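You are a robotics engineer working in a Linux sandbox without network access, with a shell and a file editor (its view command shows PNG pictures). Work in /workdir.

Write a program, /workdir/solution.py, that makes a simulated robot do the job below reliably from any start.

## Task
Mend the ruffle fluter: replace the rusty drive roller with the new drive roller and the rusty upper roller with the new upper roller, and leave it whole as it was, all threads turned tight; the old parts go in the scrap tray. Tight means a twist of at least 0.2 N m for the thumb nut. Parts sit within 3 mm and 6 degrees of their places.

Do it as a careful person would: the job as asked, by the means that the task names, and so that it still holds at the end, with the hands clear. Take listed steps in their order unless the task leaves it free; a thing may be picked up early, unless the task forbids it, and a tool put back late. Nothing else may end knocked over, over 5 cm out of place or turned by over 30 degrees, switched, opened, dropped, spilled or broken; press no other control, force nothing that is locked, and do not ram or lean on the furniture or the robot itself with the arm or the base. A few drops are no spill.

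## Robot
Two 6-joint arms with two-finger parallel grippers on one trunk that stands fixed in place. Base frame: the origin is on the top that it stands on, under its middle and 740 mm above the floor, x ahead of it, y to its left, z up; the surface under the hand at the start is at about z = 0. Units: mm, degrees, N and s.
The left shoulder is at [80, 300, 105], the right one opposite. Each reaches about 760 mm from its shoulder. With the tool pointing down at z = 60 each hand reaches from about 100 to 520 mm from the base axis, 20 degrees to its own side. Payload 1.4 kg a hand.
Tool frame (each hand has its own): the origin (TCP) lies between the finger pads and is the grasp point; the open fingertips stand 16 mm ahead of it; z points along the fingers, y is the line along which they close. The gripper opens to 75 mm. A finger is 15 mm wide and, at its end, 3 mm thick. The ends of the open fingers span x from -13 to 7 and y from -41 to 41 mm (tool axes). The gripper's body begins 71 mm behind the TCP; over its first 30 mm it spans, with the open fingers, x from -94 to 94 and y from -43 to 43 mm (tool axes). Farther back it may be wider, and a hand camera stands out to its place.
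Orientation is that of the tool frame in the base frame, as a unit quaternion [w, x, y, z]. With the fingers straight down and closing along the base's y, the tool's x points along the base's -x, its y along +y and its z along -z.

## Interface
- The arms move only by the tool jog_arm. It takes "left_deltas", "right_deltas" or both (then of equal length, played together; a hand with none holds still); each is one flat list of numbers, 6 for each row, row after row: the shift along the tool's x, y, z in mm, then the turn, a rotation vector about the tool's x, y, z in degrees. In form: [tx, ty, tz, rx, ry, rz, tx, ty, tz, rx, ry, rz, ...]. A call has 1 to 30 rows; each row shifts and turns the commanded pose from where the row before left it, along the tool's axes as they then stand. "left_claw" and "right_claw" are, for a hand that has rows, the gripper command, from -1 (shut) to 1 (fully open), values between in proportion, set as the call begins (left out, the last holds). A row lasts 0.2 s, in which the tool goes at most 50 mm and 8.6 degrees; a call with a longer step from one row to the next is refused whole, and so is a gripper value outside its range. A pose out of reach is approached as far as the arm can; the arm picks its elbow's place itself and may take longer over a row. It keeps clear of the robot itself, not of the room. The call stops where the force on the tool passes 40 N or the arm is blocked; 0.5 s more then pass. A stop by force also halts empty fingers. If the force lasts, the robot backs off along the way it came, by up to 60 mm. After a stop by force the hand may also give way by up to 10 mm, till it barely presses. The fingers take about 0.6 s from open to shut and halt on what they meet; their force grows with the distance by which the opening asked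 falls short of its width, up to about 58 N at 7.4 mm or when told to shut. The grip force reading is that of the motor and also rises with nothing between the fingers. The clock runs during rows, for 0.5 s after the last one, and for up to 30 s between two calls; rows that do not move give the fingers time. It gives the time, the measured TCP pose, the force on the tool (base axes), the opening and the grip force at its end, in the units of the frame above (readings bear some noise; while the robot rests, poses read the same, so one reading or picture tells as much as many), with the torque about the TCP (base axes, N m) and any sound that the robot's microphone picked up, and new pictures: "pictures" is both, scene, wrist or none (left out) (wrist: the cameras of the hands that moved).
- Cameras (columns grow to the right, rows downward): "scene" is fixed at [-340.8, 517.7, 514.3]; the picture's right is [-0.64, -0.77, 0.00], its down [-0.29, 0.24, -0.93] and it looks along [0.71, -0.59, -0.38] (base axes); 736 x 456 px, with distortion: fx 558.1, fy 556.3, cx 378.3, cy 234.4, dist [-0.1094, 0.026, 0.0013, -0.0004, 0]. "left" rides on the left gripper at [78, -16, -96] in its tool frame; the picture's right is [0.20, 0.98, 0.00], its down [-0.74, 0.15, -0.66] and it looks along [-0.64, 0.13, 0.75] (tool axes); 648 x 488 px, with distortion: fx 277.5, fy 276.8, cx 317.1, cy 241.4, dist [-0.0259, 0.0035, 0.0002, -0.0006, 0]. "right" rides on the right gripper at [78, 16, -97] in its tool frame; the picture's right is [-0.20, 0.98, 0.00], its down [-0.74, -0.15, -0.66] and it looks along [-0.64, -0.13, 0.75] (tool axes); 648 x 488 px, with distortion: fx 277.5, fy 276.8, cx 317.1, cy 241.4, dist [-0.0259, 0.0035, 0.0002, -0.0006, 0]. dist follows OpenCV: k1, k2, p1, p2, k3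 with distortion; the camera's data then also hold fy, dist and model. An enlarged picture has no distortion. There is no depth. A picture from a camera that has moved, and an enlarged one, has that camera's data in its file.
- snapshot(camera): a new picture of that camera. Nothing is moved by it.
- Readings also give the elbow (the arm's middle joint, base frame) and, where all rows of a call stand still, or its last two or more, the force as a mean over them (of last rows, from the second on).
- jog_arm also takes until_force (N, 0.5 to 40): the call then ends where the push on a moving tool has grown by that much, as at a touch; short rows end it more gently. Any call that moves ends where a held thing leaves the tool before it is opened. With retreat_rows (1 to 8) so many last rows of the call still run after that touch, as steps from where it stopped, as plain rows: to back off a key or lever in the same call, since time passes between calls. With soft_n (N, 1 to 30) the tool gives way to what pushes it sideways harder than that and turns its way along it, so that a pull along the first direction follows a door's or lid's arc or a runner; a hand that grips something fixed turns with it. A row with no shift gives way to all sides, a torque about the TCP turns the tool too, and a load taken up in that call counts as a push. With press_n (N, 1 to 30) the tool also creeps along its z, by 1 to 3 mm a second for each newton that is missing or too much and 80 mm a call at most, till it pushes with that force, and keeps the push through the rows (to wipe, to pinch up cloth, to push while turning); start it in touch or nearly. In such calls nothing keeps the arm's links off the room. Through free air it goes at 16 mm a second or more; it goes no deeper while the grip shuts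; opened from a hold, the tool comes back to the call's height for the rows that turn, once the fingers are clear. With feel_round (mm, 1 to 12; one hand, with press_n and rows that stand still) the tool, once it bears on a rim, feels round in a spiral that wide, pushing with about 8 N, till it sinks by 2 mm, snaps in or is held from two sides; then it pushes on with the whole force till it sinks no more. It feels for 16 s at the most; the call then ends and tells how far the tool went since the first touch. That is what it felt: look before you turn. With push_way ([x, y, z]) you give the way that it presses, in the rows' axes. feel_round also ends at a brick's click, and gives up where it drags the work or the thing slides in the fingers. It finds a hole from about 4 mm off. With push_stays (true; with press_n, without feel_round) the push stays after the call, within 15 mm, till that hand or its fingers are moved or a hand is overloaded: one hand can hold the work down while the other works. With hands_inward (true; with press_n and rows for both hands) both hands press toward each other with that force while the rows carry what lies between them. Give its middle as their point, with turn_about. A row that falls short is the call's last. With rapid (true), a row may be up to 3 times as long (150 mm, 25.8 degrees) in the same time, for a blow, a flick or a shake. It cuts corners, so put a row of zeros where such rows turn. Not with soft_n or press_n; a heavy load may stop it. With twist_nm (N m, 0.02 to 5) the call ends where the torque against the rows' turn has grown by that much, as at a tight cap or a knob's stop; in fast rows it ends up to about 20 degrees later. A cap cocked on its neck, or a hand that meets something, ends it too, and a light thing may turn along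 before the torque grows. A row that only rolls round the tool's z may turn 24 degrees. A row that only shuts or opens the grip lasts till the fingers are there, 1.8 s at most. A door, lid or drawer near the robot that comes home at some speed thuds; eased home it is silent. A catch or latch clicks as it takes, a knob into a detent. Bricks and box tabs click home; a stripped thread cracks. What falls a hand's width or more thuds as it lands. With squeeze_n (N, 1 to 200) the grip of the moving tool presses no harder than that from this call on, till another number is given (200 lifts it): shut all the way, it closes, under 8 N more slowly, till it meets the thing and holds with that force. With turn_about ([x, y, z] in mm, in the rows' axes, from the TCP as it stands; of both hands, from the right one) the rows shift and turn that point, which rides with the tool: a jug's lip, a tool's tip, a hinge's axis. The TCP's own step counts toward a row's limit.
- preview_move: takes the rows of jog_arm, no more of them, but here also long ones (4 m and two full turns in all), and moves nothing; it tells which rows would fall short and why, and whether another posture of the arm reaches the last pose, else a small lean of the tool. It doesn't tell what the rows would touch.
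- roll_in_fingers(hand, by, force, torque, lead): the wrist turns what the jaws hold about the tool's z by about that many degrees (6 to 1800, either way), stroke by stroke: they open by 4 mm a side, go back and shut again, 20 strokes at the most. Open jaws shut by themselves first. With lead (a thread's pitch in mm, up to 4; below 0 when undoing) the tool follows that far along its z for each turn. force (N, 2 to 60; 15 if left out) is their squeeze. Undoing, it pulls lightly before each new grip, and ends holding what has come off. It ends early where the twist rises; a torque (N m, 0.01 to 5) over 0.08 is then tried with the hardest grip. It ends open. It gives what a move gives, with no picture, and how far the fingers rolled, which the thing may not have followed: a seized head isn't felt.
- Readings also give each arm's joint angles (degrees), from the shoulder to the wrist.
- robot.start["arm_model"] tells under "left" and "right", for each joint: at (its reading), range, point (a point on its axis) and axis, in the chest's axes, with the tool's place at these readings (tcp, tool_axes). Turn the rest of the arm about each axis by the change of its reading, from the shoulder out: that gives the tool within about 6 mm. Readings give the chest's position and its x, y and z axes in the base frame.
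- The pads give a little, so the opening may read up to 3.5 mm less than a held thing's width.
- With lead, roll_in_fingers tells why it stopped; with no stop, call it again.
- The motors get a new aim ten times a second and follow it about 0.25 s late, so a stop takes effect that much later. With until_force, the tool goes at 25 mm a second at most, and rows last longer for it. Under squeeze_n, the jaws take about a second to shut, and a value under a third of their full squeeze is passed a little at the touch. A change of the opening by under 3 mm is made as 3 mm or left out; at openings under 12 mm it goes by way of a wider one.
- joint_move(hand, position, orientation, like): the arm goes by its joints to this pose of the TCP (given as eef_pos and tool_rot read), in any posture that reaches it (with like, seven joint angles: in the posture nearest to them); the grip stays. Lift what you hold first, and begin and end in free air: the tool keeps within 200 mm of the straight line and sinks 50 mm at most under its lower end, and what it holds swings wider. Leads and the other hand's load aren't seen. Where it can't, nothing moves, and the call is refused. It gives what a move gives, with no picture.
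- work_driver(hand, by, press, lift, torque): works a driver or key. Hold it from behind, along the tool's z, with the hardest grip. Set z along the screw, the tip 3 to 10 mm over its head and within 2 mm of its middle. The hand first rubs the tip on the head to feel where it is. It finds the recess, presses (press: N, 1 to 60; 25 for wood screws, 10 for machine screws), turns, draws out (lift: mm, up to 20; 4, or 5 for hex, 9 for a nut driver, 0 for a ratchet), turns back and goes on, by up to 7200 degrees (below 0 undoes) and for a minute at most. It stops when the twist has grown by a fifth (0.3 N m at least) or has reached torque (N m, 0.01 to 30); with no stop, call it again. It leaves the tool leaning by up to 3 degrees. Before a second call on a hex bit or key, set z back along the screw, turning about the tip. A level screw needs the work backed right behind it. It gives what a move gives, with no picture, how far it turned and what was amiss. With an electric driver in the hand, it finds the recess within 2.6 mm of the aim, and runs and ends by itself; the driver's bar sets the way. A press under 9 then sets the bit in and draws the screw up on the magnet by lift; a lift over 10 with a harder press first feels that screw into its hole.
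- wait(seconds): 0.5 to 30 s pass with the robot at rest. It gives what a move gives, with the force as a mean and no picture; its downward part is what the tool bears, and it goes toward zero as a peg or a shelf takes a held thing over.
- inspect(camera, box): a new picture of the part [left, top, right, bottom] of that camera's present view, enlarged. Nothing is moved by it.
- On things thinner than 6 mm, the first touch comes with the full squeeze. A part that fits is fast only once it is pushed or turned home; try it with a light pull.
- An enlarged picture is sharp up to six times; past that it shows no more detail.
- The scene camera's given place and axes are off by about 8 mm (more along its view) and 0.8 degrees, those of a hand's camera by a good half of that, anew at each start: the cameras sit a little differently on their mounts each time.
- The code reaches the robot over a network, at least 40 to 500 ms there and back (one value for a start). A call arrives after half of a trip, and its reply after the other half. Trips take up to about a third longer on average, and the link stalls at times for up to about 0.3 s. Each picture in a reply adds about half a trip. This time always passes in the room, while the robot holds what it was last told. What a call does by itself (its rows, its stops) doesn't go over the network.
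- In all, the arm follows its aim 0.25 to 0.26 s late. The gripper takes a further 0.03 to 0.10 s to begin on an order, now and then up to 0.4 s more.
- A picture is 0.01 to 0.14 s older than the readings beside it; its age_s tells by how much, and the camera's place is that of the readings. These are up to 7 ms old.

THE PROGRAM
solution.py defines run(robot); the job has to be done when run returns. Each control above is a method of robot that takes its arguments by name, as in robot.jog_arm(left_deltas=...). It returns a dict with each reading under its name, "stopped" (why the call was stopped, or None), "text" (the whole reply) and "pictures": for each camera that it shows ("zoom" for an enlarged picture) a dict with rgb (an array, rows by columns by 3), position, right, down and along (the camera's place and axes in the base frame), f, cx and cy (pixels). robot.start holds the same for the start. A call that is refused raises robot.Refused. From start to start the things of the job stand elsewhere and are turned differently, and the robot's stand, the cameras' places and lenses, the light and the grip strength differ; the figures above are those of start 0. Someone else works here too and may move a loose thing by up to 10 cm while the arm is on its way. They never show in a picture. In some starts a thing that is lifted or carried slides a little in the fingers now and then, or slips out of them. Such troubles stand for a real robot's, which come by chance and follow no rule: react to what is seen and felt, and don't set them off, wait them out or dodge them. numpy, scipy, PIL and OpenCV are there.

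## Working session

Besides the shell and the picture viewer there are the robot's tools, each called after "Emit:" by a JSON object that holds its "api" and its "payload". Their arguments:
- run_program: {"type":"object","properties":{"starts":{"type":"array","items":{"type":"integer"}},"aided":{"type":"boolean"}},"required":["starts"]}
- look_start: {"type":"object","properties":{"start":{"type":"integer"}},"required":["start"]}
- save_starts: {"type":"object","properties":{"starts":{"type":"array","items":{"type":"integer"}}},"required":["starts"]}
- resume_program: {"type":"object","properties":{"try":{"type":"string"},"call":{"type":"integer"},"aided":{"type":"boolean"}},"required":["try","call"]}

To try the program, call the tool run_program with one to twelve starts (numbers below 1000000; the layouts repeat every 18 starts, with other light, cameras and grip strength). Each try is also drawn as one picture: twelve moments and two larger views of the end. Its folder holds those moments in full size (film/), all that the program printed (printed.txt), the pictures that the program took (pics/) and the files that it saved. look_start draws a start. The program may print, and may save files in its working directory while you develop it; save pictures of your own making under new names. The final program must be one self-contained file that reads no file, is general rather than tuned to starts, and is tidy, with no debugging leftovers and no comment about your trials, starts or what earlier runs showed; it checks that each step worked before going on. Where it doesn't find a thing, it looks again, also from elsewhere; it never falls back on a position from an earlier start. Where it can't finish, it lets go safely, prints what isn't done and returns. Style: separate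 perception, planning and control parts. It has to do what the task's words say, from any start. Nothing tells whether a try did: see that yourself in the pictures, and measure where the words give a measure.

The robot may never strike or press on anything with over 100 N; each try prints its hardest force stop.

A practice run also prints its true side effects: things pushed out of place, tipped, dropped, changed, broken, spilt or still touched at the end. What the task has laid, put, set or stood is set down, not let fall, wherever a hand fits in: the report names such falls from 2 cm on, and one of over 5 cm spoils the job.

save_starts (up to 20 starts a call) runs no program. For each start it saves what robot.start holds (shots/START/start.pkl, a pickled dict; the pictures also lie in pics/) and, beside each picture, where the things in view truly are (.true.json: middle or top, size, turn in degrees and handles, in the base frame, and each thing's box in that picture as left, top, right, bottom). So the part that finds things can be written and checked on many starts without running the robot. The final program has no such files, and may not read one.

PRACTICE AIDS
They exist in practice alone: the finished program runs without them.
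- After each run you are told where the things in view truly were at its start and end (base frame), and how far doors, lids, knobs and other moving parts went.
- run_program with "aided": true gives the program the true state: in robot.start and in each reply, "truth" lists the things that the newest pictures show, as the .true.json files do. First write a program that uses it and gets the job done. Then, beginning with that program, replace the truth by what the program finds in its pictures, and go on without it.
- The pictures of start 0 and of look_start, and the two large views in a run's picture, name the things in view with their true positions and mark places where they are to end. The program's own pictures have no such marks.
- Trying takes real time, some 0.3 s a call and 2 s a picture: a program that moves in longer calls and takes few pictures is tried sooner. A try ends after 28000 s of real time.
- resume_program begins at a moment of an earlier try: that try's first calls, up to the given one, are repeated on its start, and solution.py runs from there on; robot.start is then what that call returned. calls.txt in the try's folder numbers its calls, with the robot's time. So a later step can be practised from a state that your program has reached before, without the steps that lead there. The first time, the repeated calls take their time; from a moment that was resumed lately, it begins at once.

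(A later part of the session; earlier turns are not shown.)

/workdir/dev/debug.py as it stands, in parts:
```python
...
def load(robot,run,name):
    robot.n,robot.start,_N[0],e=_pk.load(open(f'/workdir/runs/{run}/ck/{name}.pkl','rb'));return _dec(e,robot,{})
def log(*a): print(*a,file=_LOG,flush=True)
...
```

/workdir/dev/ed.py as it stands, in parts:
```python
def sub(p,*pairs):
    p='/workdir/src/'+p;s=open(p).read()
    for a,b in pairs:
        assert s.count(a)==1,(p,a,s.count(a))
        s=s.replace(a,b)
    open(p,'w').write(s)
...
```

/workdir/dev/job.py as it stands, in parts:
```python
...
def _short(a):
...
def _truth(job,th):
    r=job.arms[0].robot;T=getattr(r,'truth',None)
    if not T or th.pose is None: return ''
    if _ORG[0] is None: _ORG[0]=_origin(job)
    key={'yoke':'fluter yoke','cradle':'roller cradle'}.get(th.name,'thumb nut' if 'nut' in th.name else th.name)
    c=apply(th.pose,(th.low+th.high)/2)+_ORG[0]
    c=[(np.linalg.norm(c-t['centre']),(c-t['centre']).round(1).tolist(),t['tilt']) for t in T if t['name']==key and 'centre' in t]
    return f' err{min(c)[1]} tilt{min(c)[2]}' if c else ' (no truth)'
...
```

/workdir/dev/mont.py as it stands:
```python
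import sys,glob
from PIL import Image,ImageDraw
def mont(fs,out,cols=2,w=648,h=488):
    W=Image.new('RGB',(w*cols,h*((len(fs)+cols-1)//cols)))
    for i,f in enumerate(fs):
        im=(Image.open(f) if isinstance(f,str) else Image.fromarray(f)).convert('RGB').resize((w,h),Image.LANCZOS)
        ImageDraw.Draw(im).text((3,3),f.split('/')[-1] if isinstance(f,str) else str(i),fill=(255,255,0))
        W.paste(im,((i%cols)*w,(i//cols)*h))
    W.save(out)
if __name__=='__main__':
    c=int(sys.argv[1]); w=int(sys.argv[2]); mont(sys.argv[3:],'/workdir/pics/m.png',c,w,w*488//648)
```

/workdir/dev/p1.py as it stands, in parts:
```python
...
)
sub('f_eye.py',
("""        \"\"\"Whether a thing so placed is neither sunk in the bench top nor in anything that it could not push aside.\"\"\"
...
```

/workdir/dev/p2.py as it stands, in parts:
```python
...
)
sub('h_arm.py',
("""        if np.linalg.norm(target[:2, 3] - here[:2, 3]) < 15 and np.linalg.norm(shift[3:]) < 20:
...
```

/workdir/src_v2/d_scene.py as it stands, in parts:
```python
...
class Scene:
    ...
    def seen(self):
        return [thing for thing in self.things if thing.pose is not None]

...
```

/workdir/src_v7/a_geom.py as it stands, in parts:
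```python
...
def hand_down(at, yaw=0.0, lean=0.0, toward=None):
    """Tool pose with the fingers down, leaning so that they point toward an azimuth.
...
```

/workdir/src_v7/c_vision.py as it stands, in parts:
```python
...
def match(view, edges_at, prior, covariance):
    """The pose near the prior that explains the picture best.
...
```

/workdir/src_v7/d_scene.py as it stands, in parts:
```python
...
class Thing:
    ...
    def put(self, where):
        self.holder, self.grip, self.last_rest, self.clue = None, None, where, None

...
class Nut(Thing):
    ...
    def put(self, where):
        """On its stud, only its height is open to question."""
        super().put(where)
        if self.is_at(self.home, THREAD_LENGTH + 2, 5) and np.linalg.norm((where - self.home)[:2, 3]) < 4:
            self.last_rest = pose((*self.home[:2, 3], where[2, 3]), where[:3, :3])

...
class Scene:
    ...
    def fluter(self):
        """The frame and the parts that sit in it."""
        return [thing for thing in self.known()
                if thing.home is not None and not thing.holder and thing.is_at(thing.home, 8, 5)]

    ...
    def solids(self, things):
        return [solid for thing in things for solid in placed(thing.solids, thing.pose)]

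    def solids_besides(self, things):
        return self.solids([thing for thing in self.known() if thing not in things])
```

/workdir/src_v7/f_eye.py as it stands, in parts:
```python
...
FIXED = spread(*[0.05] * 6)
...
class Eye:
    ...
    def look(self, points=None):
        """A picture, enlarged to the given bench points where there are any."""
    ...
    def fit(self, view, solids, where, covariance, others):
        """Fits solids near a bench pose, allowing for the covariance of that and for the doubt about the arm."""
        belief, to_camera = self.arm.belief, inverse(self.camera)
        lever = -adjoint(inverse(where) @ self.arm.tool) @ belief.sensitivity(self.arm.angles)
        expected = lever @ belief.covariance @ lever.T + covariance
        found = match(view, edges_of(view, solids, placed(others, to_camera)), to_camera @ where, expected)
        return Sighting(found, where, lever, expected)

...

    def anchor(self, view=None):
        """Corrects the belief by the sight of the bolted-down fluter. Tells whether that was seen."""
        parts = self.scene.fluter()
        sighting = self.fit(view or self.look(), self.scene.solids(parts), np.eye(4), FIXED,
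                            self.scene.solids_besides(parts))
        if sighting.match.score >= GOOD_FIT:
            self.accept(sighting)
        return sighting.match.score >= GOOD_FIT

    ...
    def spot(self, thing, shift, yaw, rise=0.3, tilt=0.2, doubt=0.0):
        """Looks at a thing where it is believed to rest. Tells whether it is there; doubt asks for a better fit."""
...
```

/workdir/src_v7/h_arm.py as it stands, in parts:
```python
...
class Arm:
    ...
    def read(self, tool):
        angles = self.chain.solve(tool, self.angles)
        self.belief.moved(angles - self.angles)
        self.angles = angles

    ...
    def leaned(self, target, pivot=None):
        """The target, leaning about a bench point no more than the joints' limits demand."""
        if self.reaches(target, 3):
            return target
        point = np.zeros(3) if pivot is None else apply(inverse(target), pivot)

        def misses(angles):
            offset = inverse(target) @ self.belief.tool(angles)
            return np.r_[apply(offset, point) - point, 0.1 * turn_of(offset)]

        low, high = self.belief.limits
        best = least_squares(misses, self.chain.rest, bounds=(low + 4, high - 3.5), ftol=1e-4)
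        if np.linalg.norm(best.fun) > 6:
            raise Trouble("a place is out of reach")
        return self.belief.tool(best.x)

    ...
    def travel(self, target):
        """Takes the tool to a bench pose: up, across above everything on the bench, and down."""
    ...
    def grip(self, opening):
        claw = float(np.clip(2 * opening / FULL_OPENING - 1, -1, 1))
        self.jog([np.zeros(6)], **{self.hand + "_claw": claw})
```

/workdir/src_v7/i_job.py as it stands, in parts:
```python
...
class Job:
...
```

```bash
cd /workdir; cat src/c_vision.py
```

```text
# ================================================================ perception: finding them in pictures

Edges = namedtuple("Edges", "points pixels normals steps steadiness")
Match = namedtuple("Match", "pose covariance score count")


def camera_pose(picture):
    axes = np.c_[picture["right"], picture["down"], picture["along"]]
    return pose(picture["position"], Rotation.from_matrix(axes).as_matrix())


class View:
    """A picture without distortion. Points and poses given to it are in the camera's frame."""

    def __init__(self, picture, tint=(0, 0)):
        rgb = np.asarray(picture["rgb"])
        self.size = np.array(rgb.shape[1::-1])
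        self.focal = picture["f"]
        self.centre = np.array([picture["cx"], picture["cy"]]) - 0.5
        if picture.get("dist") is not None:
            given, wanted = (np.array([[self.focal, 0, self.centre[0]], [0, fy, self.centre[1]], [0, 0, 1]])
                             for fy in (picture["fy"], self.focal))
            maps = cv2.initUndistortRectifyMap(given, np.asarray(picture["dist"], float), None, wanted,
                                               rgb.shape[1::-1], cv2.CV_32FC1)
            rgb = cv2.remap(rgb, *maps, cv2.INTER_LINEAR, borderMode=cv2.BORDER_REPLICATE)
        self.rgb, self.tint = rgb, tint
        self.free = np.ones(rgb.shape[:2], np.uint8)
        self._blurred = {}

    def blurred(self, sigma):
        if sigma not in self._blurred:
            self._blurred[sigma] = cv2.GaussianBlur(shade(self.rgb), (0, 0), sigma)
        return self._blurred[sigma]

    def project(self, points):
        return self.focal * points[..., :2] / np.maximum(points[..., 2:], 1) + self.centre

    def rays(self, pixels):
        return np.c_[(pixels - self.centre) / self.focal, np.ones(len(pixels))]

    def shows(self, points):
        pixels = self.project(points)
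        inside = (points[:, 2] > 15) & (pixels > 3).all(1) & (pixels < self.size - 4).all(1)
        column, row = np.clip(pixels, 0, self.size - 1).astype(int).T
        return inside & (self.free[row, column] > 0)

    def blot(self, mask, points):
        """Clears the part of a mask that the hull of the points covers."""
        corners = cv2.convexHull(self.project(points).clip(-1e4, 1e4).astype(np.int32))
        cv2.fillConvexPoly(mask, corners, 0)
        cv2.polylines(mask, [corners], True, 0, int(self.focal / 70))

    def hide_gripper(self, tool, opening):
        for hull in [on_finger(hull, side, opening) for hull in FINGER_HULLS for side in (-1, 1)] + [GRIPPER_HULL]:
            self.blot(self.free, apply(tool, hull))


def sample(image, pixels):
    pixels = pixels.astype(np.float32)
    return cv2.remap(image, pixels[..., 0], pixels[..., 1], cv2.INTER_LINEAR, borderMode=cv2.BORDER_REPLICATE)


def cast(solids, rays, starts=((0, 0, 0),)):
    """For rays, by default from the camera: at what multiple of itself each meets a solid, and which (-1: none)."""
    nearest, hit = np.full(len(rays), np.inf), np.full(len(rays), -1)
    for index, solid in enumerate(solids):
        eye, way = apply(inverse(solid.pose), starts), rays @ solid.pose[:3, :3] + 1e-12
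        low, high = (-solid.half - eye) / way, (solid.half - eye) / way
        enter, leave = np.minimum(low, high).max(1), np.maximum(low, high).min(1)
        if solid.round:
            a, b, c = ((u[:, :2] * v[:, :2]).sum(1) for u, v in ((way, way), (way, eye), (eye, eye)))
            root = np.sqrt(np.maximum(b * b - a * (c - solid.half[0] ** 2), 0))
            enter, leave = np.maximum(enter, (-b - root) / a), np.minimum(leave, (-b + root) / a)
        closer = (enter < leave) & (enter > 0) & (enter < nearest)
        nearest[closer], hit[closer] = enter[closer], index
    return nearest, hit


def materials_hit(solids, hit):
    return np.array([solid.material for solid in solids] + [MATERIALS.index("table")])[hit]


def materials_seen(solids, rays, depth, hit):
    """What shows where cast rays end: the material there, or that which a mirror shows."""
    seen = materials_hit(solids, hit)
    dull = [solid for solid in solids if MATERIALS[solid.material] not in ("steel", "mirror")]
    mirrored = seen == MATERIALS.index("mirror")
    if mirrored.any():
        rays, normals = rays[mirrored], np.array([solids[index].pose[:3, 2] for index in hit[mirrored]])
        bounced = rays - 2 * normals * (rays * normals).sum(1, keepdims=True)
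        seen[mirrored] = materials_hit(dull, cast(dull, bounced, rays * depth[mirrored, None])[1])
    return seen


def outline(solid, spacing):
    """Rows of (point on a contour of the solid, its tangent, the shift that its bevel causes)."""
    eye, half = inverse(solid.pose)[:3, 3], solid.half
    pieces = [np.zeros((0, 9))]

    def add_line(middle, axis, shift):
        count = max(2, int(2 * half[axis] / spacing))
        rows = np.tile(np.r_[middle, np.eye(3)[axis], shift], (count, 1))
        rows[:, axis] = ((np.arange(count) + 0.5) / count * 2 - 1) * (half[axis] - solid.bevel)
        pieces.append(rows)

    if solid.round:
        angles = np.linspace(0, 2 * np.pi, max(20, int(2 * np.pi * half[0] / spacing)), endpoint=False)
        cos, sin, zero = np.cos(angles), np.sin(angles), 0 * angles
        opening = np.arccos(min(1, half[0] / np.hypot(eye[0], eye[1])))
        for side in (-1, 1):
            pieces.append(np.c_[np.c_[cos, sin, side + zero] * half, -sin, cos, zero, zero, zero, zero])
            angle = np.arctan2(eye[1], eye[0]) + side * opening
            add_line(half * (np.cos(angle), np.sin(angle), 0), 2, np.zeros(3))
    else:
        for axis in range(3):
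            for signs in ((-1, -1), (-1, 1), (1, -1), (1, 1)):
                corner = np.insert(np.array(signs, float), axis, 0)
                if (corner * eye > half).sum() == 1:
                    out = unit(np.cross(np.eye(3)[axis], corner * half - eye))
                    out *= np.sign(out @ corner)
                    add_line(corner * half, axis, out * solid.bevel * (1 - out @ corner))
    rows = np.vstack(pieces).reshape(-1, 3, 3) @ solid.pose[:3, :3].T
    rows[:, 0] += solid.pose[:3, 3]
    return rows


def normals_at(view, points, tangents):
    along = unit(view.project(points + 0.01 * tangents) - view.project(points))
    return np.c_[along[:, 1], -along[:, 0]]


def visible_edges(view, solids, others, spacing=2.0):
    """The contours of the solids that part two materials in this view, with the step in shade to expect."""
    outlines = [outline(solid, spacing) for solid in solids]
    owner = np.concatenate([np.full(len(rows), index) for index, rows in enumerate(outlines)])
    rows = np.vstack(outlines)
    shown = view.shows(rows[:, 0])
    owner, (points, tangents, shifts) = owner[shown], rows[shown].transpose(1, 0, 2)
    pixels, normals = view.project(points), normals_at(view, points, tangents)
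    aside = normals * view.focal / points[:, 2:]
    everything = solids + others
    rays = np.vstack([points, view.rays(pixels - aside), view.rays(pixels + aside)])
    depth, hit = cast(everything, rays)
    before, after = materials_seen(everything, rays, depth, hit).reshape(3, -1)[1:]
    in_front = depth[:len(points)] > 1 - 0.4 / points[:, 2]
    keep = in_front & (before != after) & (hit.reshape(3, -1)[1:] == owner).any(0)
    points = (points + shifts)[keep]
    return Edges(points, view.project(points), normals[keep], (SHADES[after] - SHADES[before])[keep],
                 np.minimum(STEADINESS[before], STEADINESS[after])[keep])


def finger_edges(view, tool, opening):
    starts, ways = FINGER_OUTLINE[:-1], np.diff(FINGER_OUTLINE, axis=0)
    counts = np.maximum(3, np.linalg.norm(ways, axis=1) // 1.5).astype(int)
    line = np.vstack([start + way * ((np.arange(count) + 0.5) / count)[:, None]
                      for start, way, count in zip(starts, ways, counts)])
    points = apply(tool, np.vstack([on_finger(line, side, opening) for side in (-1, 1)]))
    tangents = np.vstack([np.repeat(ways, counts, 0) * (-side, -1, -side) for side in (-1, 1)]) @ tool[:3, :3].T
    shown = view.shows(points)
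    points, tangents = points[shown], tangents[shown]
    steps = np.tile(SHADES[0] - SHADES[1], (len(points), 1))
    return Edges(points, view.project(points), normals_at(view, points, tangents), steps, np.ones(len(points)))


def edge_strength(gradients, edges, sigma):
    """How well the gradients (per pixel, across each edge) agree with the expected steps: 0 to 1."""
    weights = np.c_[edges.steadiness, np.ones((len(edges.steps), 2))]
    gradients, steps = gradients * weights[:, None], edges.steps * weights
    along = np.einsum("nkc,nc->nk", gradients, unit(steps))
    agreement = np.clip(along / (np.linalg.norm(gradients, axis=2) + 1e-6), 0, 1)
    return along * agreement ** 2 * 5 * np.hypot(sigma, 1) / np.linalg.norm(steps, axis=1)[:, None]


def edge_candidates(view, edges, reach):
    """Offsets (in pixels, along the normals) and weights of the steps found near each expected edge."""
    sigma = 1 if reach < 14 else 2
    offsets = np.arange(-reach - 2, reach + 3)
    line = sample(view.blurred(sigma), edges.pixels[:, None] + offsets[:, None] * edges.normals[:, None])
    strength = edge_strength((line[:, 2:] - line[:, :-2]) / 2, edges, sigma)
    left, middle, right = strength[:, :-2], strength[:, 1:-1], strength[:, 2:]
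    peak = (middle > left) & (middle >= right) & (middle > 0.15)
    fraction = np.where(peak, 0.5 * (left - right) / np.minimum(left + right - 2 * middle, -1e-9), 0)
    return offsets[2:-2] + fraction, np.where(peak, np.tanh(middle), 0)


def best_shift(view, edges_at, guess, reach):
    """Slides the outline across the picture, by up to reach mm, to where it meets the most edges."""
    edges = edges_at(guess)
    if len(edges.points) < 12:
        return guess, 0.0
    edges = Edges(*(field[::1 + len(field) // 250] for field in edges))
    scale = view.focal / np.median(edges.points[:, 2])
    sigma = max(1, round(scale * max(0.6, reach / 30)))
    ticks = np.arange(0, reach * scale + sigma, 1.5 * sigma)
    shifts = grid(*[np.r_[-ticks[:0:-1], ticks]] * 2)
    pixels = edges.pixels[:, None] + shifts
    across = sigma * edges.normals[:, None]
    gradients = (sample(view.blurred(sigma), pixels + across) - sample(view.blurred(sigma), pixels - across))
    scores = np.tanh(edge_strength(gradients / (2 * sigma), edges, sigma)).mean(0)
    best = (scores * (1 - 0.1 * (shifts ** 2).sum(1) / (reach * scale) ** 2)).argmax()
    middle = edges.pixels.mean(0)
    return pose(rotation=swing(*view.rays(np.array([middle, middle + shifts[best]])))) @ guess, scores[best]


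def refine(view, edges_at, start, prior, covariance, reaches):
    """Moves a pose till its edges lie on those of the picture, holding it to the prior as the covariance says."""
    stiffness, current = np.linalg.inv(covariance), start
    for reach in reaches:
        edges = edges_at(current)
        points, rows = edges.points, np.arange(len(edges.points))
        if len(points) < 12:
            return Match(prior, covariance, 0.0, len(points))
        scale = view.focal / np.median(points[:, 2])
        span = int(max(3, reach * scale))
        offsets, weights = edge_candidates(view, edges, span)
        slope = np.c_[edges.normals, -(edges.normals * points[:, :2]).sum(1) / points[:, 2]]
        slope = slope * view.focal / points[:, 2:] @ current[:3, :3]
        jacobian = np.c_[slope, np.radians(np.cross(apply(inverse(current), points), slope))]
        drift, step = twist_of(inverse(prior) @ current), np.zeros(6)
        for width in np.geomspace(0.7 * span, max(1, 0.25 * span), 6):
            support = weights / (1 + ((offsets - (jacobian @ step)[:, None]) / width) ** 2) ** 2
            chosen = rows, support.argmax(1)
            weighted = jacobian.T * support[chosen] / (width ** 2 + (0.5 * scale) ** 2)
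            information = weighted @ jacobian + stiffness
            step = np.linalg.solve(information, weighted @ offsets[chosen] - stiffness @ drift)
        current = current @ from_twist(step)
    agrees = (weights[chosen] > 0.2) & (np.abs(offsets[chosen] - jacobian @ step) < max(1.2, 0.7 * scale))
    return Match(current, np.linalg.inv(information), agrees.mean(), len(points))


def match(view, edges_at, prior, covariance):
    """The pose near the prior that explains the picture best.

    A doubtful prior is tried from several starts. A pose earns nothing by having its edges out of sight.
    """
    points = edges_at(prior).points
    if len(points) < 12:
        return Match(prior, covariance, 0.0, len(points))
    lever = adjoint(inverse(pose(points.mean(0))) @ prior)[:2]
    doubt = np.sqrt(np.trace(lever @ covariance @ lever.T))
    reaches = (7, 5, 3, 2, 1.2) if doubt > 4 else (3.5, 2, 1.2)

    def fit_from(start):
        found = refine(view, edges_at, start, prior, covariance, reaches)
        return found._replace(score=found.score * min(1, found.count / (0.7 * len(points))))

    best = fit_from(prior)
    draws = np.random.default_rng(0).multivariate_normal(np.zeros(6), covariance, 6 if doubt > 4 else 2)
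    for draw in [np.zeros(6), *draws]:
        if best.score > 0.88:
            break
        found = fit_from(best_shift(view, edges_at, prior @ from_twist(draw), min(45, 2 + 3 * doubt))[0])
        if found.score > best.score + 0.02:
            best = found
    return best


def edges_of(view, solids, others=()):
    return lambda where: visible_edges(view, placed(solids, where), list(others))


def tint_of(view):
    """The camera's colour cast, from what the view shows of the grey bench top."""
    shades = view.blurred(1)
    plain = (np.linalg.norm(shades[..., 1:], axis=2) < 0.6) & (shades[..., 0] > DARK) & (view.free > 0)
    return np.median(shades[plain], axis=0)[1:] - SHADES[0, 1:] if plain.sum() > 500 else np.zeros(2)


def colour_mask(view, material, distance, rivals):
    """The pixels that look more like a material, seen from about a distance, than like its rivals.

    Black is told by its darkness, steel by its grey streaks, everything else by its hue.
    """
    brightness, hues = view.blurred(1)[..., 0], view.blurred(1)[..., 1:] - view.tint
    if material == "black":
        return brightness < DARK
    if material == "steel":
        wide, narrow = (np.ones((int(width * view.focal / distance) | 1,) * 2, np.uint8) for width in (12, 8))
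        streaks = cv2.morphologyEx(view.blurred(0.6)[..., 0], cv2.MORPH_TOPHAT, wide) > 0.15
        grey = (np.linalg.norm(hues - SHADES[0, 1:], axis=2) < 0.25) & (brightness > DARK)
        return cv2.morphologyEx((streaks & grey).astype(np.uint8), cv2.MORPH_CLOSE, narrow) > 0
    names = [material] + [name for name in rivals if not name.startswith(material)]
    return np.linalg.norm(hues[..., None, :] - SHADES[list(map(MATERIALS.index, names)), 1:], axis=3).argmin(2) == 0


def coverage(view, solids, others):
    """What share of the solids is in view, and what share of that has its colour; each for the worst material."""
    corners = np.vstack([corners_of(solid) for solid in solids])
    outer, distance = view.project(corners).clip(-view.size, 2 * view.size), np.linalg.norm(corners.mean(0))
    pixels = grid(*np.linspace(outer.min(0), outer.max(0), 70).T)
    rays = view.rays(pixels)
    own = materials_hit(solids, cast(solids, rays)[1])
    shown = view.shows(distance * rays) & (cast(solids + others, rays)[1] < len(solids))
    column, row = np.clip(pixels, 0, view.size - 1).astype(int).T
    shares = [(1.0, 1.0)]
    for material in {MATERIALS[solid.material] for solid in solids} - {"mirror"}:
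        expected = own == MATERIALS.index(material)
        coloured = colour_mask(view, material, distance, ["table"])[row, column][expected & shown]
        shares.append((len(coloured) / (expected.sum() + 1), coloured.mean() if len(coloured) > 15 else 1))
    return np.min(shares, axis=0)


def on_level(view, camera, pixels, height):
    """The bench points at a height that pixels show."""
    rays = view.rays(pixels) @ camera[:3, :3].T
    return camera[:3, 3] + rays * (height - camera[2, 3]) / np.minimum(rays[:, 2:], -1e-3)


def footprint(points):
    """The middle and the direction of the least rectangle round level points, as a pose on the bench top."""
    middle, (width, length), yaw = cv2.minAreaRect(points[:, :2].astype(np.float32))
    return flat(*middle, 0, (yaw + 90 * (width > length) + 90) % 180 - 90)


def patches(view, camera, material, area, known=()):
    """Outlines of the patches of a material that no known solid explains; the nearest in area comes first."""
    distances = np.linalg.norm(on_level(view, camera, grid(*map(np.arange, view.size)), 0) - camera[:3, 3], axis=1)
    mask = view.free * (colour_mask(view, material, camera[2, 3], MATERIALS) & (distances.reshape(view.size).T < 650))
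    for solid in placed(known, inverse(camera)):
        if MATERIALS[solid.material].startswith(material) and view.shows(corners_of(solid)).any():
            view.blot(mask, corners_of(solid))
    mask = cv2.morphologyEx(mask, cv2.MORPH_OPEN, np.ones((4, 4), np.uint8))
    mask = cv2.morphologyEx(mask, cv2.MORPH_CLOSE, np.ones((9, 9), np.uint8))
    outlines = [contour[:, 0] for contour in cv2.findContours(mask, cv2.RETR_EXTERNAL, cv2.CHAIN_APPROX_SIMPLE)[0]]
    shares = np.array([cv2.contourArea(on_level(view, camera, pixels, 20)[:, :2].astype(np.float32)) / area
                       for pixels in outlines])
    return [outlines[index] for index in np.argsort(np.abs(np.log(shares + 1e-6))) if 0.15 < shares[index] < 5]
```

```bash
cd /workdir; sed -n 1,114p src/a_geom.py | grep -n -A8 "def hand_down"; cat dev/ed.py; cat dev/lg.sh; for r in runs/03[012]_*; do n=$(grep -n "CHECKPOINT 9 " $r/log.txt | cut -d: -f1); m=$(grep -n "CHECKPOINT 10 " $r/log.txt | cut -d: -f1); [ -n "$m" ] && echo "${r: -2} ff$(sed -n "$n,${m}p" $r/log.txt | grep -c feel_for) $(sed -n "$n,${m}p" $r/log.txt | grep '= seat yoke' | tail -1 | cut -c19-95)"; done
```

```text
106:def hand_down(at, yaw=0.0, lean=0.0, toward=None):
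107-    """Tool pose with the fingers down, leaning so that they point toward an azimuth.
108-
109-    At yaw 0 the jaws close along y and the camera looks along +x.
110-    """
111-    azimuth = np.radians(yaw if toward is None else toward)
112-    leaning = turn(lean * np.array([np.sin(azimuth), -np.cos(azimuth), 0]))
113-    return pose(at, leaning @ turn((0, 0, yaw)) @ np.diag([-1.0, 1.0, -1.0]))
114-
def sub(p,*pairs):
    p='/workdir/src/'+p;s=open(p).read()
    for a,b in pairs:
        assert s.count(a)==1,(p,a,s.count(a))
        s=s.replace(a,b)
    open(p,'w').write(s)
def between(p,a,b,new):
    p='/workdir/src/'+p;s=open(p).read();i=s.index(a);j=s.index(b,i) if b else len(s)
    open(p,'w').write(s[:i]+new+s[j:])
#!/bin/bash
sed -e "s/'\(left\|right\)_deltas'://; s/jog_arm //; s/\(_claw': -\?[01]\.[0-9]\?[0-9]\?\)[0-9]*/\1/; s/np.float64//g; s/array//g; s/(1, \[0.0, 0.0, 0.0, 0.0, 0.0, 0.0\])//" "$@" | cut -c1-${W:-220}
49 ff0  [0.5, -0.9, 88.0, -0.5, -0.4, 0.0]  err[0.4, -0.8, -1.0] tilt1 grip [0.9, 0.
55 ff0  [0.5, 0.4, 86.7, 0.2, -0.4, -0.1]  err[1.4, 0.3, -2.3] tilt0 grip [1.1, -0.9
58 ff1  [0.2, 0.0, 88.7, -0.4, -1.0, 0.0]  err[1.0, 0.1, -1.3] tilt1 grip [1.8, 0.9,
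59 ff0  [-0.1, 0.5, 88.2, 0.0, -0.4, 0.2]  err[-0.2, 1.5, -0.8] tilt0 grip [1.6, -0.
72 ff0  [-0.1, 0.0, 89.0, -0.1, -0.1, 0.0]  err[-0.1, 0.0, 0.0] tilt0 grip [-0.2, -0
74 ff0  [-0.4, -1.4, 88.1, -0.1, -0.1, -0.1]  err[-1.4, -0.3, -0.9] tilt0 grip [3.2,
75 ff0  [0.3, 0.0, 85.9, 0.6, -0.6, -0.1]  err[0.2, -1.1, -3.1] tilt0 grip [0.8, -1.
76 ff0  [0.7, -0.5, 87.7, -0.8, -1.0, 0.0]  err[-0.5, -0.3, -2.3] tilt1 grip [2.4, 0
77 ff0 
78 ff0  [1.4, -1.8, 87.8, -1.0, -0.9, 0.0]  err[2.2, -1.6, -4.2] tilt2 grip [2.1, 1.
79 ff0  [-0.4, 0.6, 89.2, 0.6, -0.2, -0.0]  err[-0.5, 1.4, -0.8] tilt0 grip [1.4, 0.
80 ff3  [0.6, 1.9, 90.4, 1.2, -0.5, -0.2]  err[0.5, 1.6, -0.7] tilt1 grip [1.9, -0.1
81 ff1  [1.0, -0.3, 88.3, -0.9, -0.5, -0.0]  err[0.9, 0.9, -0.7] tilt0 grip [4.7, 0.
82 ff0  [0.4, -0.2, 89.9, -0.0, 0.1, -0.0]  err[-0.6, -0.2, 0.9] tilt0 grip [7.0, 0.
83 ff1  [1.3, 0.9, 88.5, 0.6, -0.6, -0.1]  err[1.1, -0.2, -0.5] tilt0 grip [3.3, -0.
84 ff0  [1.4, -1.5, 84.8, -0.7, -0.5, 0.0]  err[2.3, -2.3, -4.2] tilt0 grip [1.0, 1.
85 ff0  [0.5, -0.6, 88.5, -0.8, -0.6, 0.0]  err[-0.7, -0.4, -0.5] tilt0 grip [2.6, 0
86 ff0  [1.3, 1.2, 88.5, 0.4, -0.3, -0.0]  err[1.2, 0.1, -1.5] tilt1 grip [1.8, -1.2
87 ff0  [0.9, -0.4, 88.8, -0.6, -0.5, 0.0]  err[0.8, -1.3, -2.2] tilt1 grip [0.1, 0.
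88 ff1  [0.3, 0.2, 90.4, 0.6, -0.9, -0.2]  err[0.1, 0.1, -1.6] tilt2 grip [-0.4, -0.
89 ff0  [0.5, -0.5, 88.1, -0.6, -0.5, -0.1]  err[-0.6, -1.4, -1.9] tilt1 grip [1.5, 
90 ff0  [0.8, -0.2, 88.1, 0.0, -0.4, 0.0]  err[1.7, -0.2, -0.9] tilt0 grip [0.8, -0.
91 ff0  [0.9, -0.7, 87.5, 0.0, -0.4, -0.4]  err[0.8, -1.7, -1.5] tilt0 grip [1.3, -0
92 ff1  [0.3, -1.2, 89.3, 0.2, -0.8, -0.0]  err[1.2, -0.2, 0.3] tilt1 grip [2.1, 0.1
94 ff0  [0.3, -0.9, 87.8, -0.2, -0.7, -0.2]  err[-0.9, -0.9, -1.2] tilt0 grip [0.3, 
95 ff0  [0.7, 0.3, 88.0, 0.5, -0.4, 0.1]  err[-0.4, -0.8, -1.0] tilt1 grip [2.5, -1.
96 ff3  [-1.0, 0.1, 92.2, 0.4, -1.1, 0.1]  err[-0.2, 0.0, 1.2] tilt1 grip [1.1, -0.4
97 ff1  [1.6, 1.6, 88.7, 0.5, -0.4, -0.2]  err[0.5, 1.5, -1.3] tilt0 grip [1.1, -0.9
98 ff1  [1.7, 0.8, 89.6, -0.5, -0.8, 0.1]  err[0.5, -0.1, 0.6] tilt0 grip [4.0, -0.1
99 ff0  [0.7, -1.3, 87.7, -1.0, -1.0, -0.0]  err[0.5, -0.1, -2.3] tilt1 grip [2.9, 0
```

```bash
cd /workdir/dev; cat > /tmp/e.py <<'E'
from ed import *
sub('f_eye.py',('''    def anchor(self, view=None):
        """Corrects the belief by the sight of the bolted-down fluter. Tells whether that was seen."""
        parts = self.scene.fluter()
        sighting = self.fit(view or self.look(), self.scene.solids(parts), np.eye(4), FIXED,
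                            self.scene.solids_besides(parts))
''','''    def anchor(self, view=None, without=None):
        """Corrects the belief by the sight of the bolted-down fluter. Tells whether that was seen."""
        parts = [part for part in self.scene.fluter() if part is not without]
        sighting = self.fit(view or self.look(), self.scene.solids(parts), np.eye(4), FIXED,
                            self.scene.solids_besides(parts))
'''))
sub('h_arm.py',('''        best = least_squares(misses, self.chain.rest, bounds=(low + 4, high - 3.5), ftol=1e-4)
''','''        bounds = low + 4, high - 3.5
        best = least_squares(misses, np.clip(self.chain.rest, *bounds), bounds=bounds, ftol=1e-4)
'''))
E
PYTHONPATH=. python3 /tmp/e.py
cat > x9.py <<'E'
def _views(job):
    y=job.scene.yoke;arm=job.busy;s=arm.side
    for name,t in (('A',hand_down((0,30*s,185),-10*s)),('B',hand_down((-27,20*s,181),-10*s,30)),('C',hand_down((-20,30*s,165),-15*s,40)),('D',hand_down((-27,40*s,181),-30*s,30))):
        arm.grip(75)
        arm.travel(arm.leaned(t));y.put(y.home)
        for k in range(2):
            a=arm.eye.anchor(without=y);o=arm.eye.spot(y,1,0.5,2.5,2);log('VIEW',name,a,o,_short(y.pose),_truth(job,y))
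            y.put(y.home)
_so=Job.screw_on
def screw_on(self,nut):
    if nut is self.scene.nuts[0]: _views(self)
Job.screw_on=screw_on
E
EXP=x9.py ./mk.sh 032_start88 10 10
```

```text
CHECKPOINT 10 call 366
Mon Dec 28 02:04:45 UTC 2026
```

Emit:
{"api": "resume_program", "payload": {"try": "032_start88", "call": 366, "aided": true}}

```text
start 88: the program ran to its end; ended at 658 s after 24 calls; force stops 0; side effects: none; picture: runs/033_start88/film.png
truly, at the start (base frame, mm): new drive roller middle [243.0, 156.0, 35.0], turned -145.0 degrees; new upper roller middle [302.0, 210.0, 35.0], turned -145.0 degrees; fluter yoke middle [260.0, -100.0, 101.0], turned -90.0 degrees; thumb nut middle [239.0, -26.0, 112.0], turned -90.0 degrees; thumb nut middle [281.0, -174.0, 112.0], turned -90.0 degrees; rusty drive roller middle [260.0, -110.0, 52.0], turned 179.0 degrees; rusty upper roller middle [260.0, -100.0, 80.0], turned -177.0 degrees; scrap tray top [260.0, -390.0, 4.0], turned -90.0 degrees; roller cradle middle [269.0, 187.0, 19.0], turned -55.0 degrees; scrap tray middle [260.0, -390.0, 15.0], turned -90.0 degrees; fabric remnant middle [295.0, 510.0, 15.0], turned -88.0 degrees; fabric remnant middle [575.0, 510.0, 15.0], turned -91.0 degrees; leaflet middle [538.0, 2.0, 133.0], turned -87.0 degrees; fabric remnant middle [295.0, -710.0, 15.0], turned -93.0 degrees
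truly, at the end (base frame, mm): new drive roller middle [260.0, -109.0, 52.0], turned 180.0 degrees; new upper roller middle [260.0, -99.0, 80.0], turned 180.0 degrees; fluter yoke middle [260.0, -100.0, 104.0], turned -91.0 degrees; thumb nut middle [142.0, 92.0, 17.0], turned -90.0 degrees; thumb nut middle [170.0, -175.0, 17.0], turned 1.0 degrees; rusty drive roller middle [230.0, -387.0, 22.0], turned 178.0 degrees; rusty upper roller middle [293.0, -395.0, 18.0], turned 164.0 degrees; fabric remnant middle [295.0, 510.0, 15.0], turned -88.0 degrees; roller cradle middle [269.0, 187.0, 19.0], turned -55.0 degrees; scrap tray middle [260.0, -390.0, 15.0], turned -90.0 degrees; leaflet middle [538.0, 2.0, 133.0], turned -87.0 degrees; fabric remnant middle [575.0, 510.0, 15.0], turned -91.0 degrees
The fluter is mended and the rusty rollers are in the scrap tray.
```

```bash
cd /workdir; W=170 dev/lg.sh runs/033_start88/log.txt | grep -E "VIEW|fit" ; ls runs/033_start88/fits/*.jpg | wc -l; python3 dev/mont.py 3 520 $(ls runs/033_start88/fits/*.jpg | sed -n '1,2p;5,6p;9,10p')
```

```text
  fit124 score 0.74 n389 f278 d[ 0.2 -0.8 -0.6 -0.1 -0.2  0.2] sd[0.1 0.1 0.3 0.1 0.1 0.1] 1.4s
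  fit125 score 0.91 n262 f463 d[ 0.1 -1.6  3.1 -0.9  0.1 -0. ] sd[0.2 0.2 0.3 0.4 0.3 0.2] 0.1s
VIEW A True True [0.1, -1.6, 92.1, -0.9, 0.1, -0.0]  err[0.1, -1.4, 0.1] tilt2
  fit126 score 0.74 n393 f278 d[ 0.   0.  -0.1  0.  -0.1  0. ] sd[0.1 0.1 0.2 0.1 0.1 0.1] 1.4s
  fit127 score 0.91 n262 f463 d[ 0.2 -1.5  3.2 -0.9  0.2 -0. ] sd[0.2 0.2 0.3 0.4 0.3 0.2] 0.1s
VIEW A True True [0.2, -1.5, 92.2, -1.0, 0.2, -0.0]  err[0.2, -1.3, 0.2] tilt2
  fit128 score 0.65 n266 f278 d[ 1.3  0.3  0.6  0.1 -0.2 -0.1] sd[0.2 0.2 0.2 0.1 0.1 0.1] 1.3s
  fit129 score 0.82 n247 f429 d[ 0.2 -0.9  4.  -1.3  1.2 -0. ] sd[0.3 0.2 0.2 0.3 0.6 0.3] 0.3s
VIEW B True True [0.2, -0.9, 93.0, -1.4, 1.2, -0.0]  err[0.4, -0.6, 1.0] tilt2
  fit130 score 0.62 n264 f278 d[ 0.   0.  -0.   0.  -0.1  0. ] sd[0.2 0.1 0.2 0.1 0.1 0.1] 1.2s
  fit131 score 0.83 n247 f429 d[ 0.2 -0.9  4.  -1.4  1.2 -0.1] sd[0.3 0.2 0.2 0.3 0.6 0.3] 0.3s
VIEW B True True [0.2, -0.9, 93.0, -1.4, 1.2, -0.1]  err[0.4, -0.6, 1.0] tilt2
  fit132 score 0.57 n233 f278 d[-0.1 -0.3  0.3 -0.1 -0.   0.1] sd[0.2 0.2 0.2 0.1 0.1 0.1] 1.1s
  fit133 score 0.86 n258 f378 d[ 0.5 -0.6  3.6 -1.3  1.2 -0.1] sd[0.3 0.1 0.2 0.2 0.5 0.3] 0.3s
VIEW C True True [0.5, -0.6, 92.6, -1.3, 1.2, -0.1]  err[0.7, -0.3, 0.5] tilt2
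  fit134 score 0.53 n231 f278 d[-0.   0.1 -0.   0.1 -0.  -0. ] sd[0.2 0.2 0.2 0.1 0.1 0.1] 1.2s
  fit135 score 0.88 n256 f378 d[ 0.6 -0.6  3.6 -1.4  1.2 -0. ] sd[0.3 0.1 0.2 0.2 0.5 0.3] 0.3s
VIEW C True True [0.5, -0.6, 92.5, -1.4, 1.2, -0.0]  err[0.8, -0.3, 0.5] tilt2
  fit136 score 0.69 n293 f278 d[-1.   0.6 -0.6  0.1  0.2 -0.2] sd[0.2 0.2 0.2 0.1 0.1 0.1] 1.2s
  fit137 score 0.90 n245 f532 d[ 0.9 -0.   3.4 -1.7  0.2 -0.1] sd[0.3 0.1 0.2 0.2 0.4 0.2] 0.2s
VIEW D True True [0.9, -0.1, 92.4, -1.7, 0.2, -0.1]  err[1.0, 0.3, 0.4] tilt2
  fit138 score 0.71 n284 f278 d[ 0.   0.  -0.   0.  -0.  -0.1] sd[0.2 0.1 0.2 0.1 0.1 0.1] 1.2s
  fit139 score 0.90 n243 f532 d[ 0.9 -0.   3.5 -1.8  0.2 -0.1] sd[0.3 0.1 0.2 0.2 0.4 0.2] 0.2s
VIEW D True True [0.8, -0.1, 92.4, -1.7, 0.2, -0.1]  err[0.9, 0.3, 0.4] tilt2
16
```

View /workdir/pics/m.png

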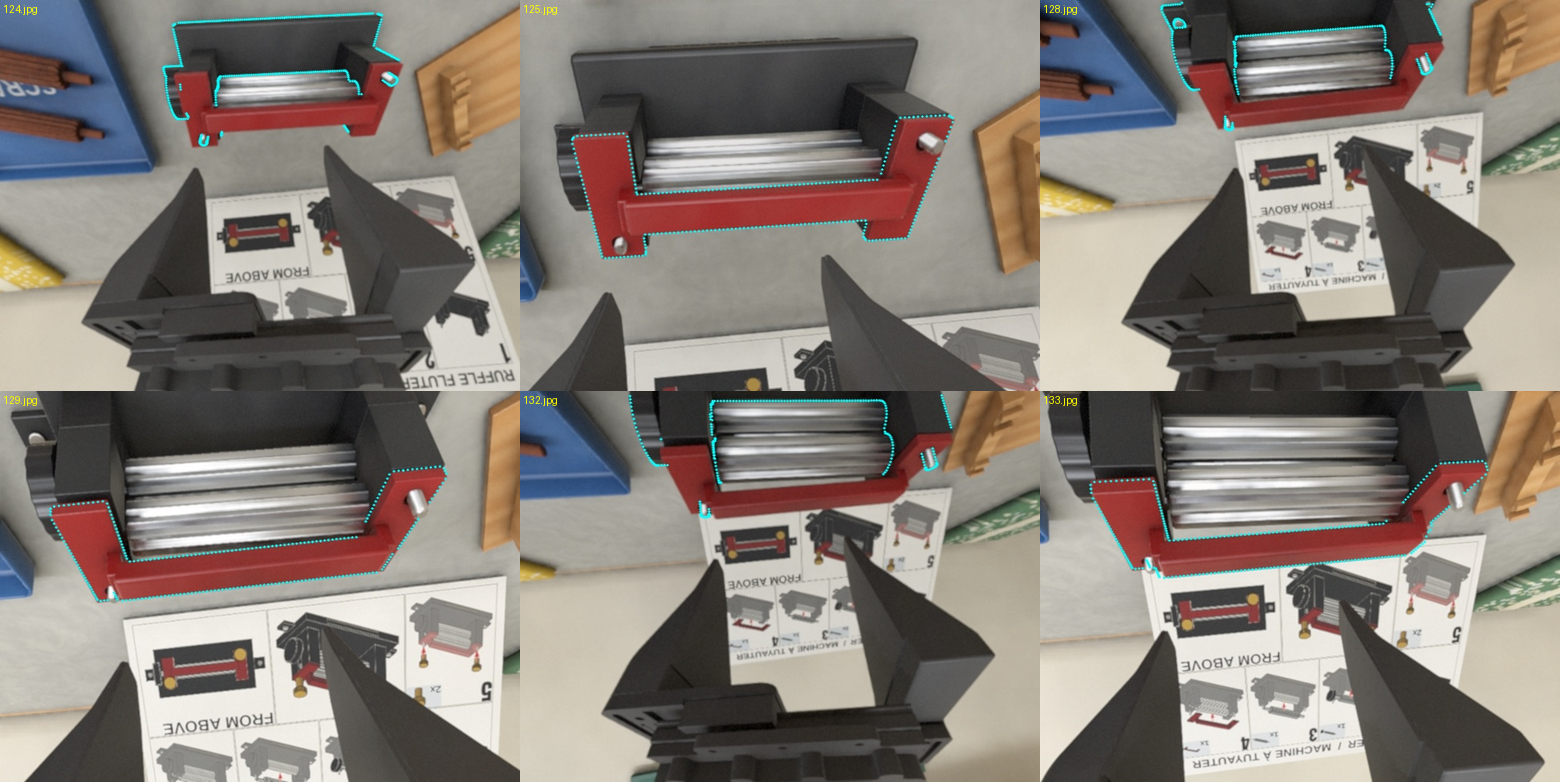

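```bash
cd /workdir/dev; cat > t48.py <<'E'
import sys,re,glob,pickle,numpy as np
from scipy.spatial.transform import Rotation as R
out=[]
for run in sorted(sum([glob.glob(f'/workdir/runs/{a}*') for a in sys.argv[1:]],[])):
    L=open(f'{run}/log.txt').read().split('\n')
    for i,l in enumerate(L):
        m=re.match(r'>+ feel_for (\w+) (.*?) \[',l)
        if not m: continue
        h=m[1];ns=[]
        for k in L[i+1:]:
            if k.startswith('  #'): ns.append(int(re.match(r'  #(\d+)',k)[1]))
            elif not k.startswith('  RESID'): break
        ok='lower_in' in k
        acc=np.zeros(3);p0=None;mx=0;F=0
        for n in ns:
            try: _,kw,o=pickle.load(open(f'{run}/rec/{n:04d}.pkl','rb'))
            except Exception: break
            if h+'_deltas' not in kw: continue
            q=o[h+'_tool_rot'];r=R.from_quat(q[1:]+q[:1]).as_matrix();p=np.array(o[h+'_eef_pos'])
            if p0 is None: p0=p;continue
            acc+=r@np.reshape(kw[h+'_deltas'],(-1,6)).sum(0)[:3]
            mx=max(mx,np.linalg.norm((acc-(p-p0))[:2]));F=max(F,np.hypot(*o[h+'_contact_force'][:2]))
        out.append((m[2][-4:].strip(),ok,round(mx),round(F),len(ns),run[-2:]))
for w in('yoke','nut'):
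  for ok in(True,False):
    print(w,ok,' '.join(f'{a[2]}/{a[3]}/{a[4]}'+(f'@{a[5]}' if a[2]>9 else '') for a in sorted((a for a in out if a[0]==w and a[1]==ok),key=lambda a:a[2])))
E
python3 t48.py 027 028 029 030 031 032
```

```text
yoke True 1/5/2 1/7/2 1/3/2 1/3/2 2/6/3 4/3/6 4/5/5 4/6/5 5/8/6 5/4/6 5/6/13 6/6/7 6/3/9 6/6/7 7/9/6 7/8/6 7/9/6 8/10/6 9/5/7 9/7/23 11/9/10@51 17/12/12@96
yoke False 
nut True 1/3/2 1/3/2 1/1/2 1/2/2 2/1/2 2/6/3 2/7/3 2/2/2 3/2/2 3/6/3 3/4/5 4/6/4 4/7/4 4/5/5 5/4/9 5/6/5 5/6/10 5/12/10 5/5/5 5/8/9 6/5/5 7/7/4 7/6/7 8/9/15 8/5/6 10/6/18@51 10/7/7@55 10/6/13@81 11/7/8@50 11/10/8@55 11/6/8@75 11/7/11@85 11/10/17@92 12/7/9@95 13/8/13@34 13/6/11@64 13/5/10@59 13/9/8@92 13/7/10@97 14/6/10@61 15/6/10@88 16/5/9@43 16/12/22@51 17/11/11@34 17/7/10@37 17/6/11@80 19/7/12@88 45/16/24@53
nut False 11/7/26@72 14/8/27@72 18/9/31@84 18/7/28@92 150/25/31@99
```

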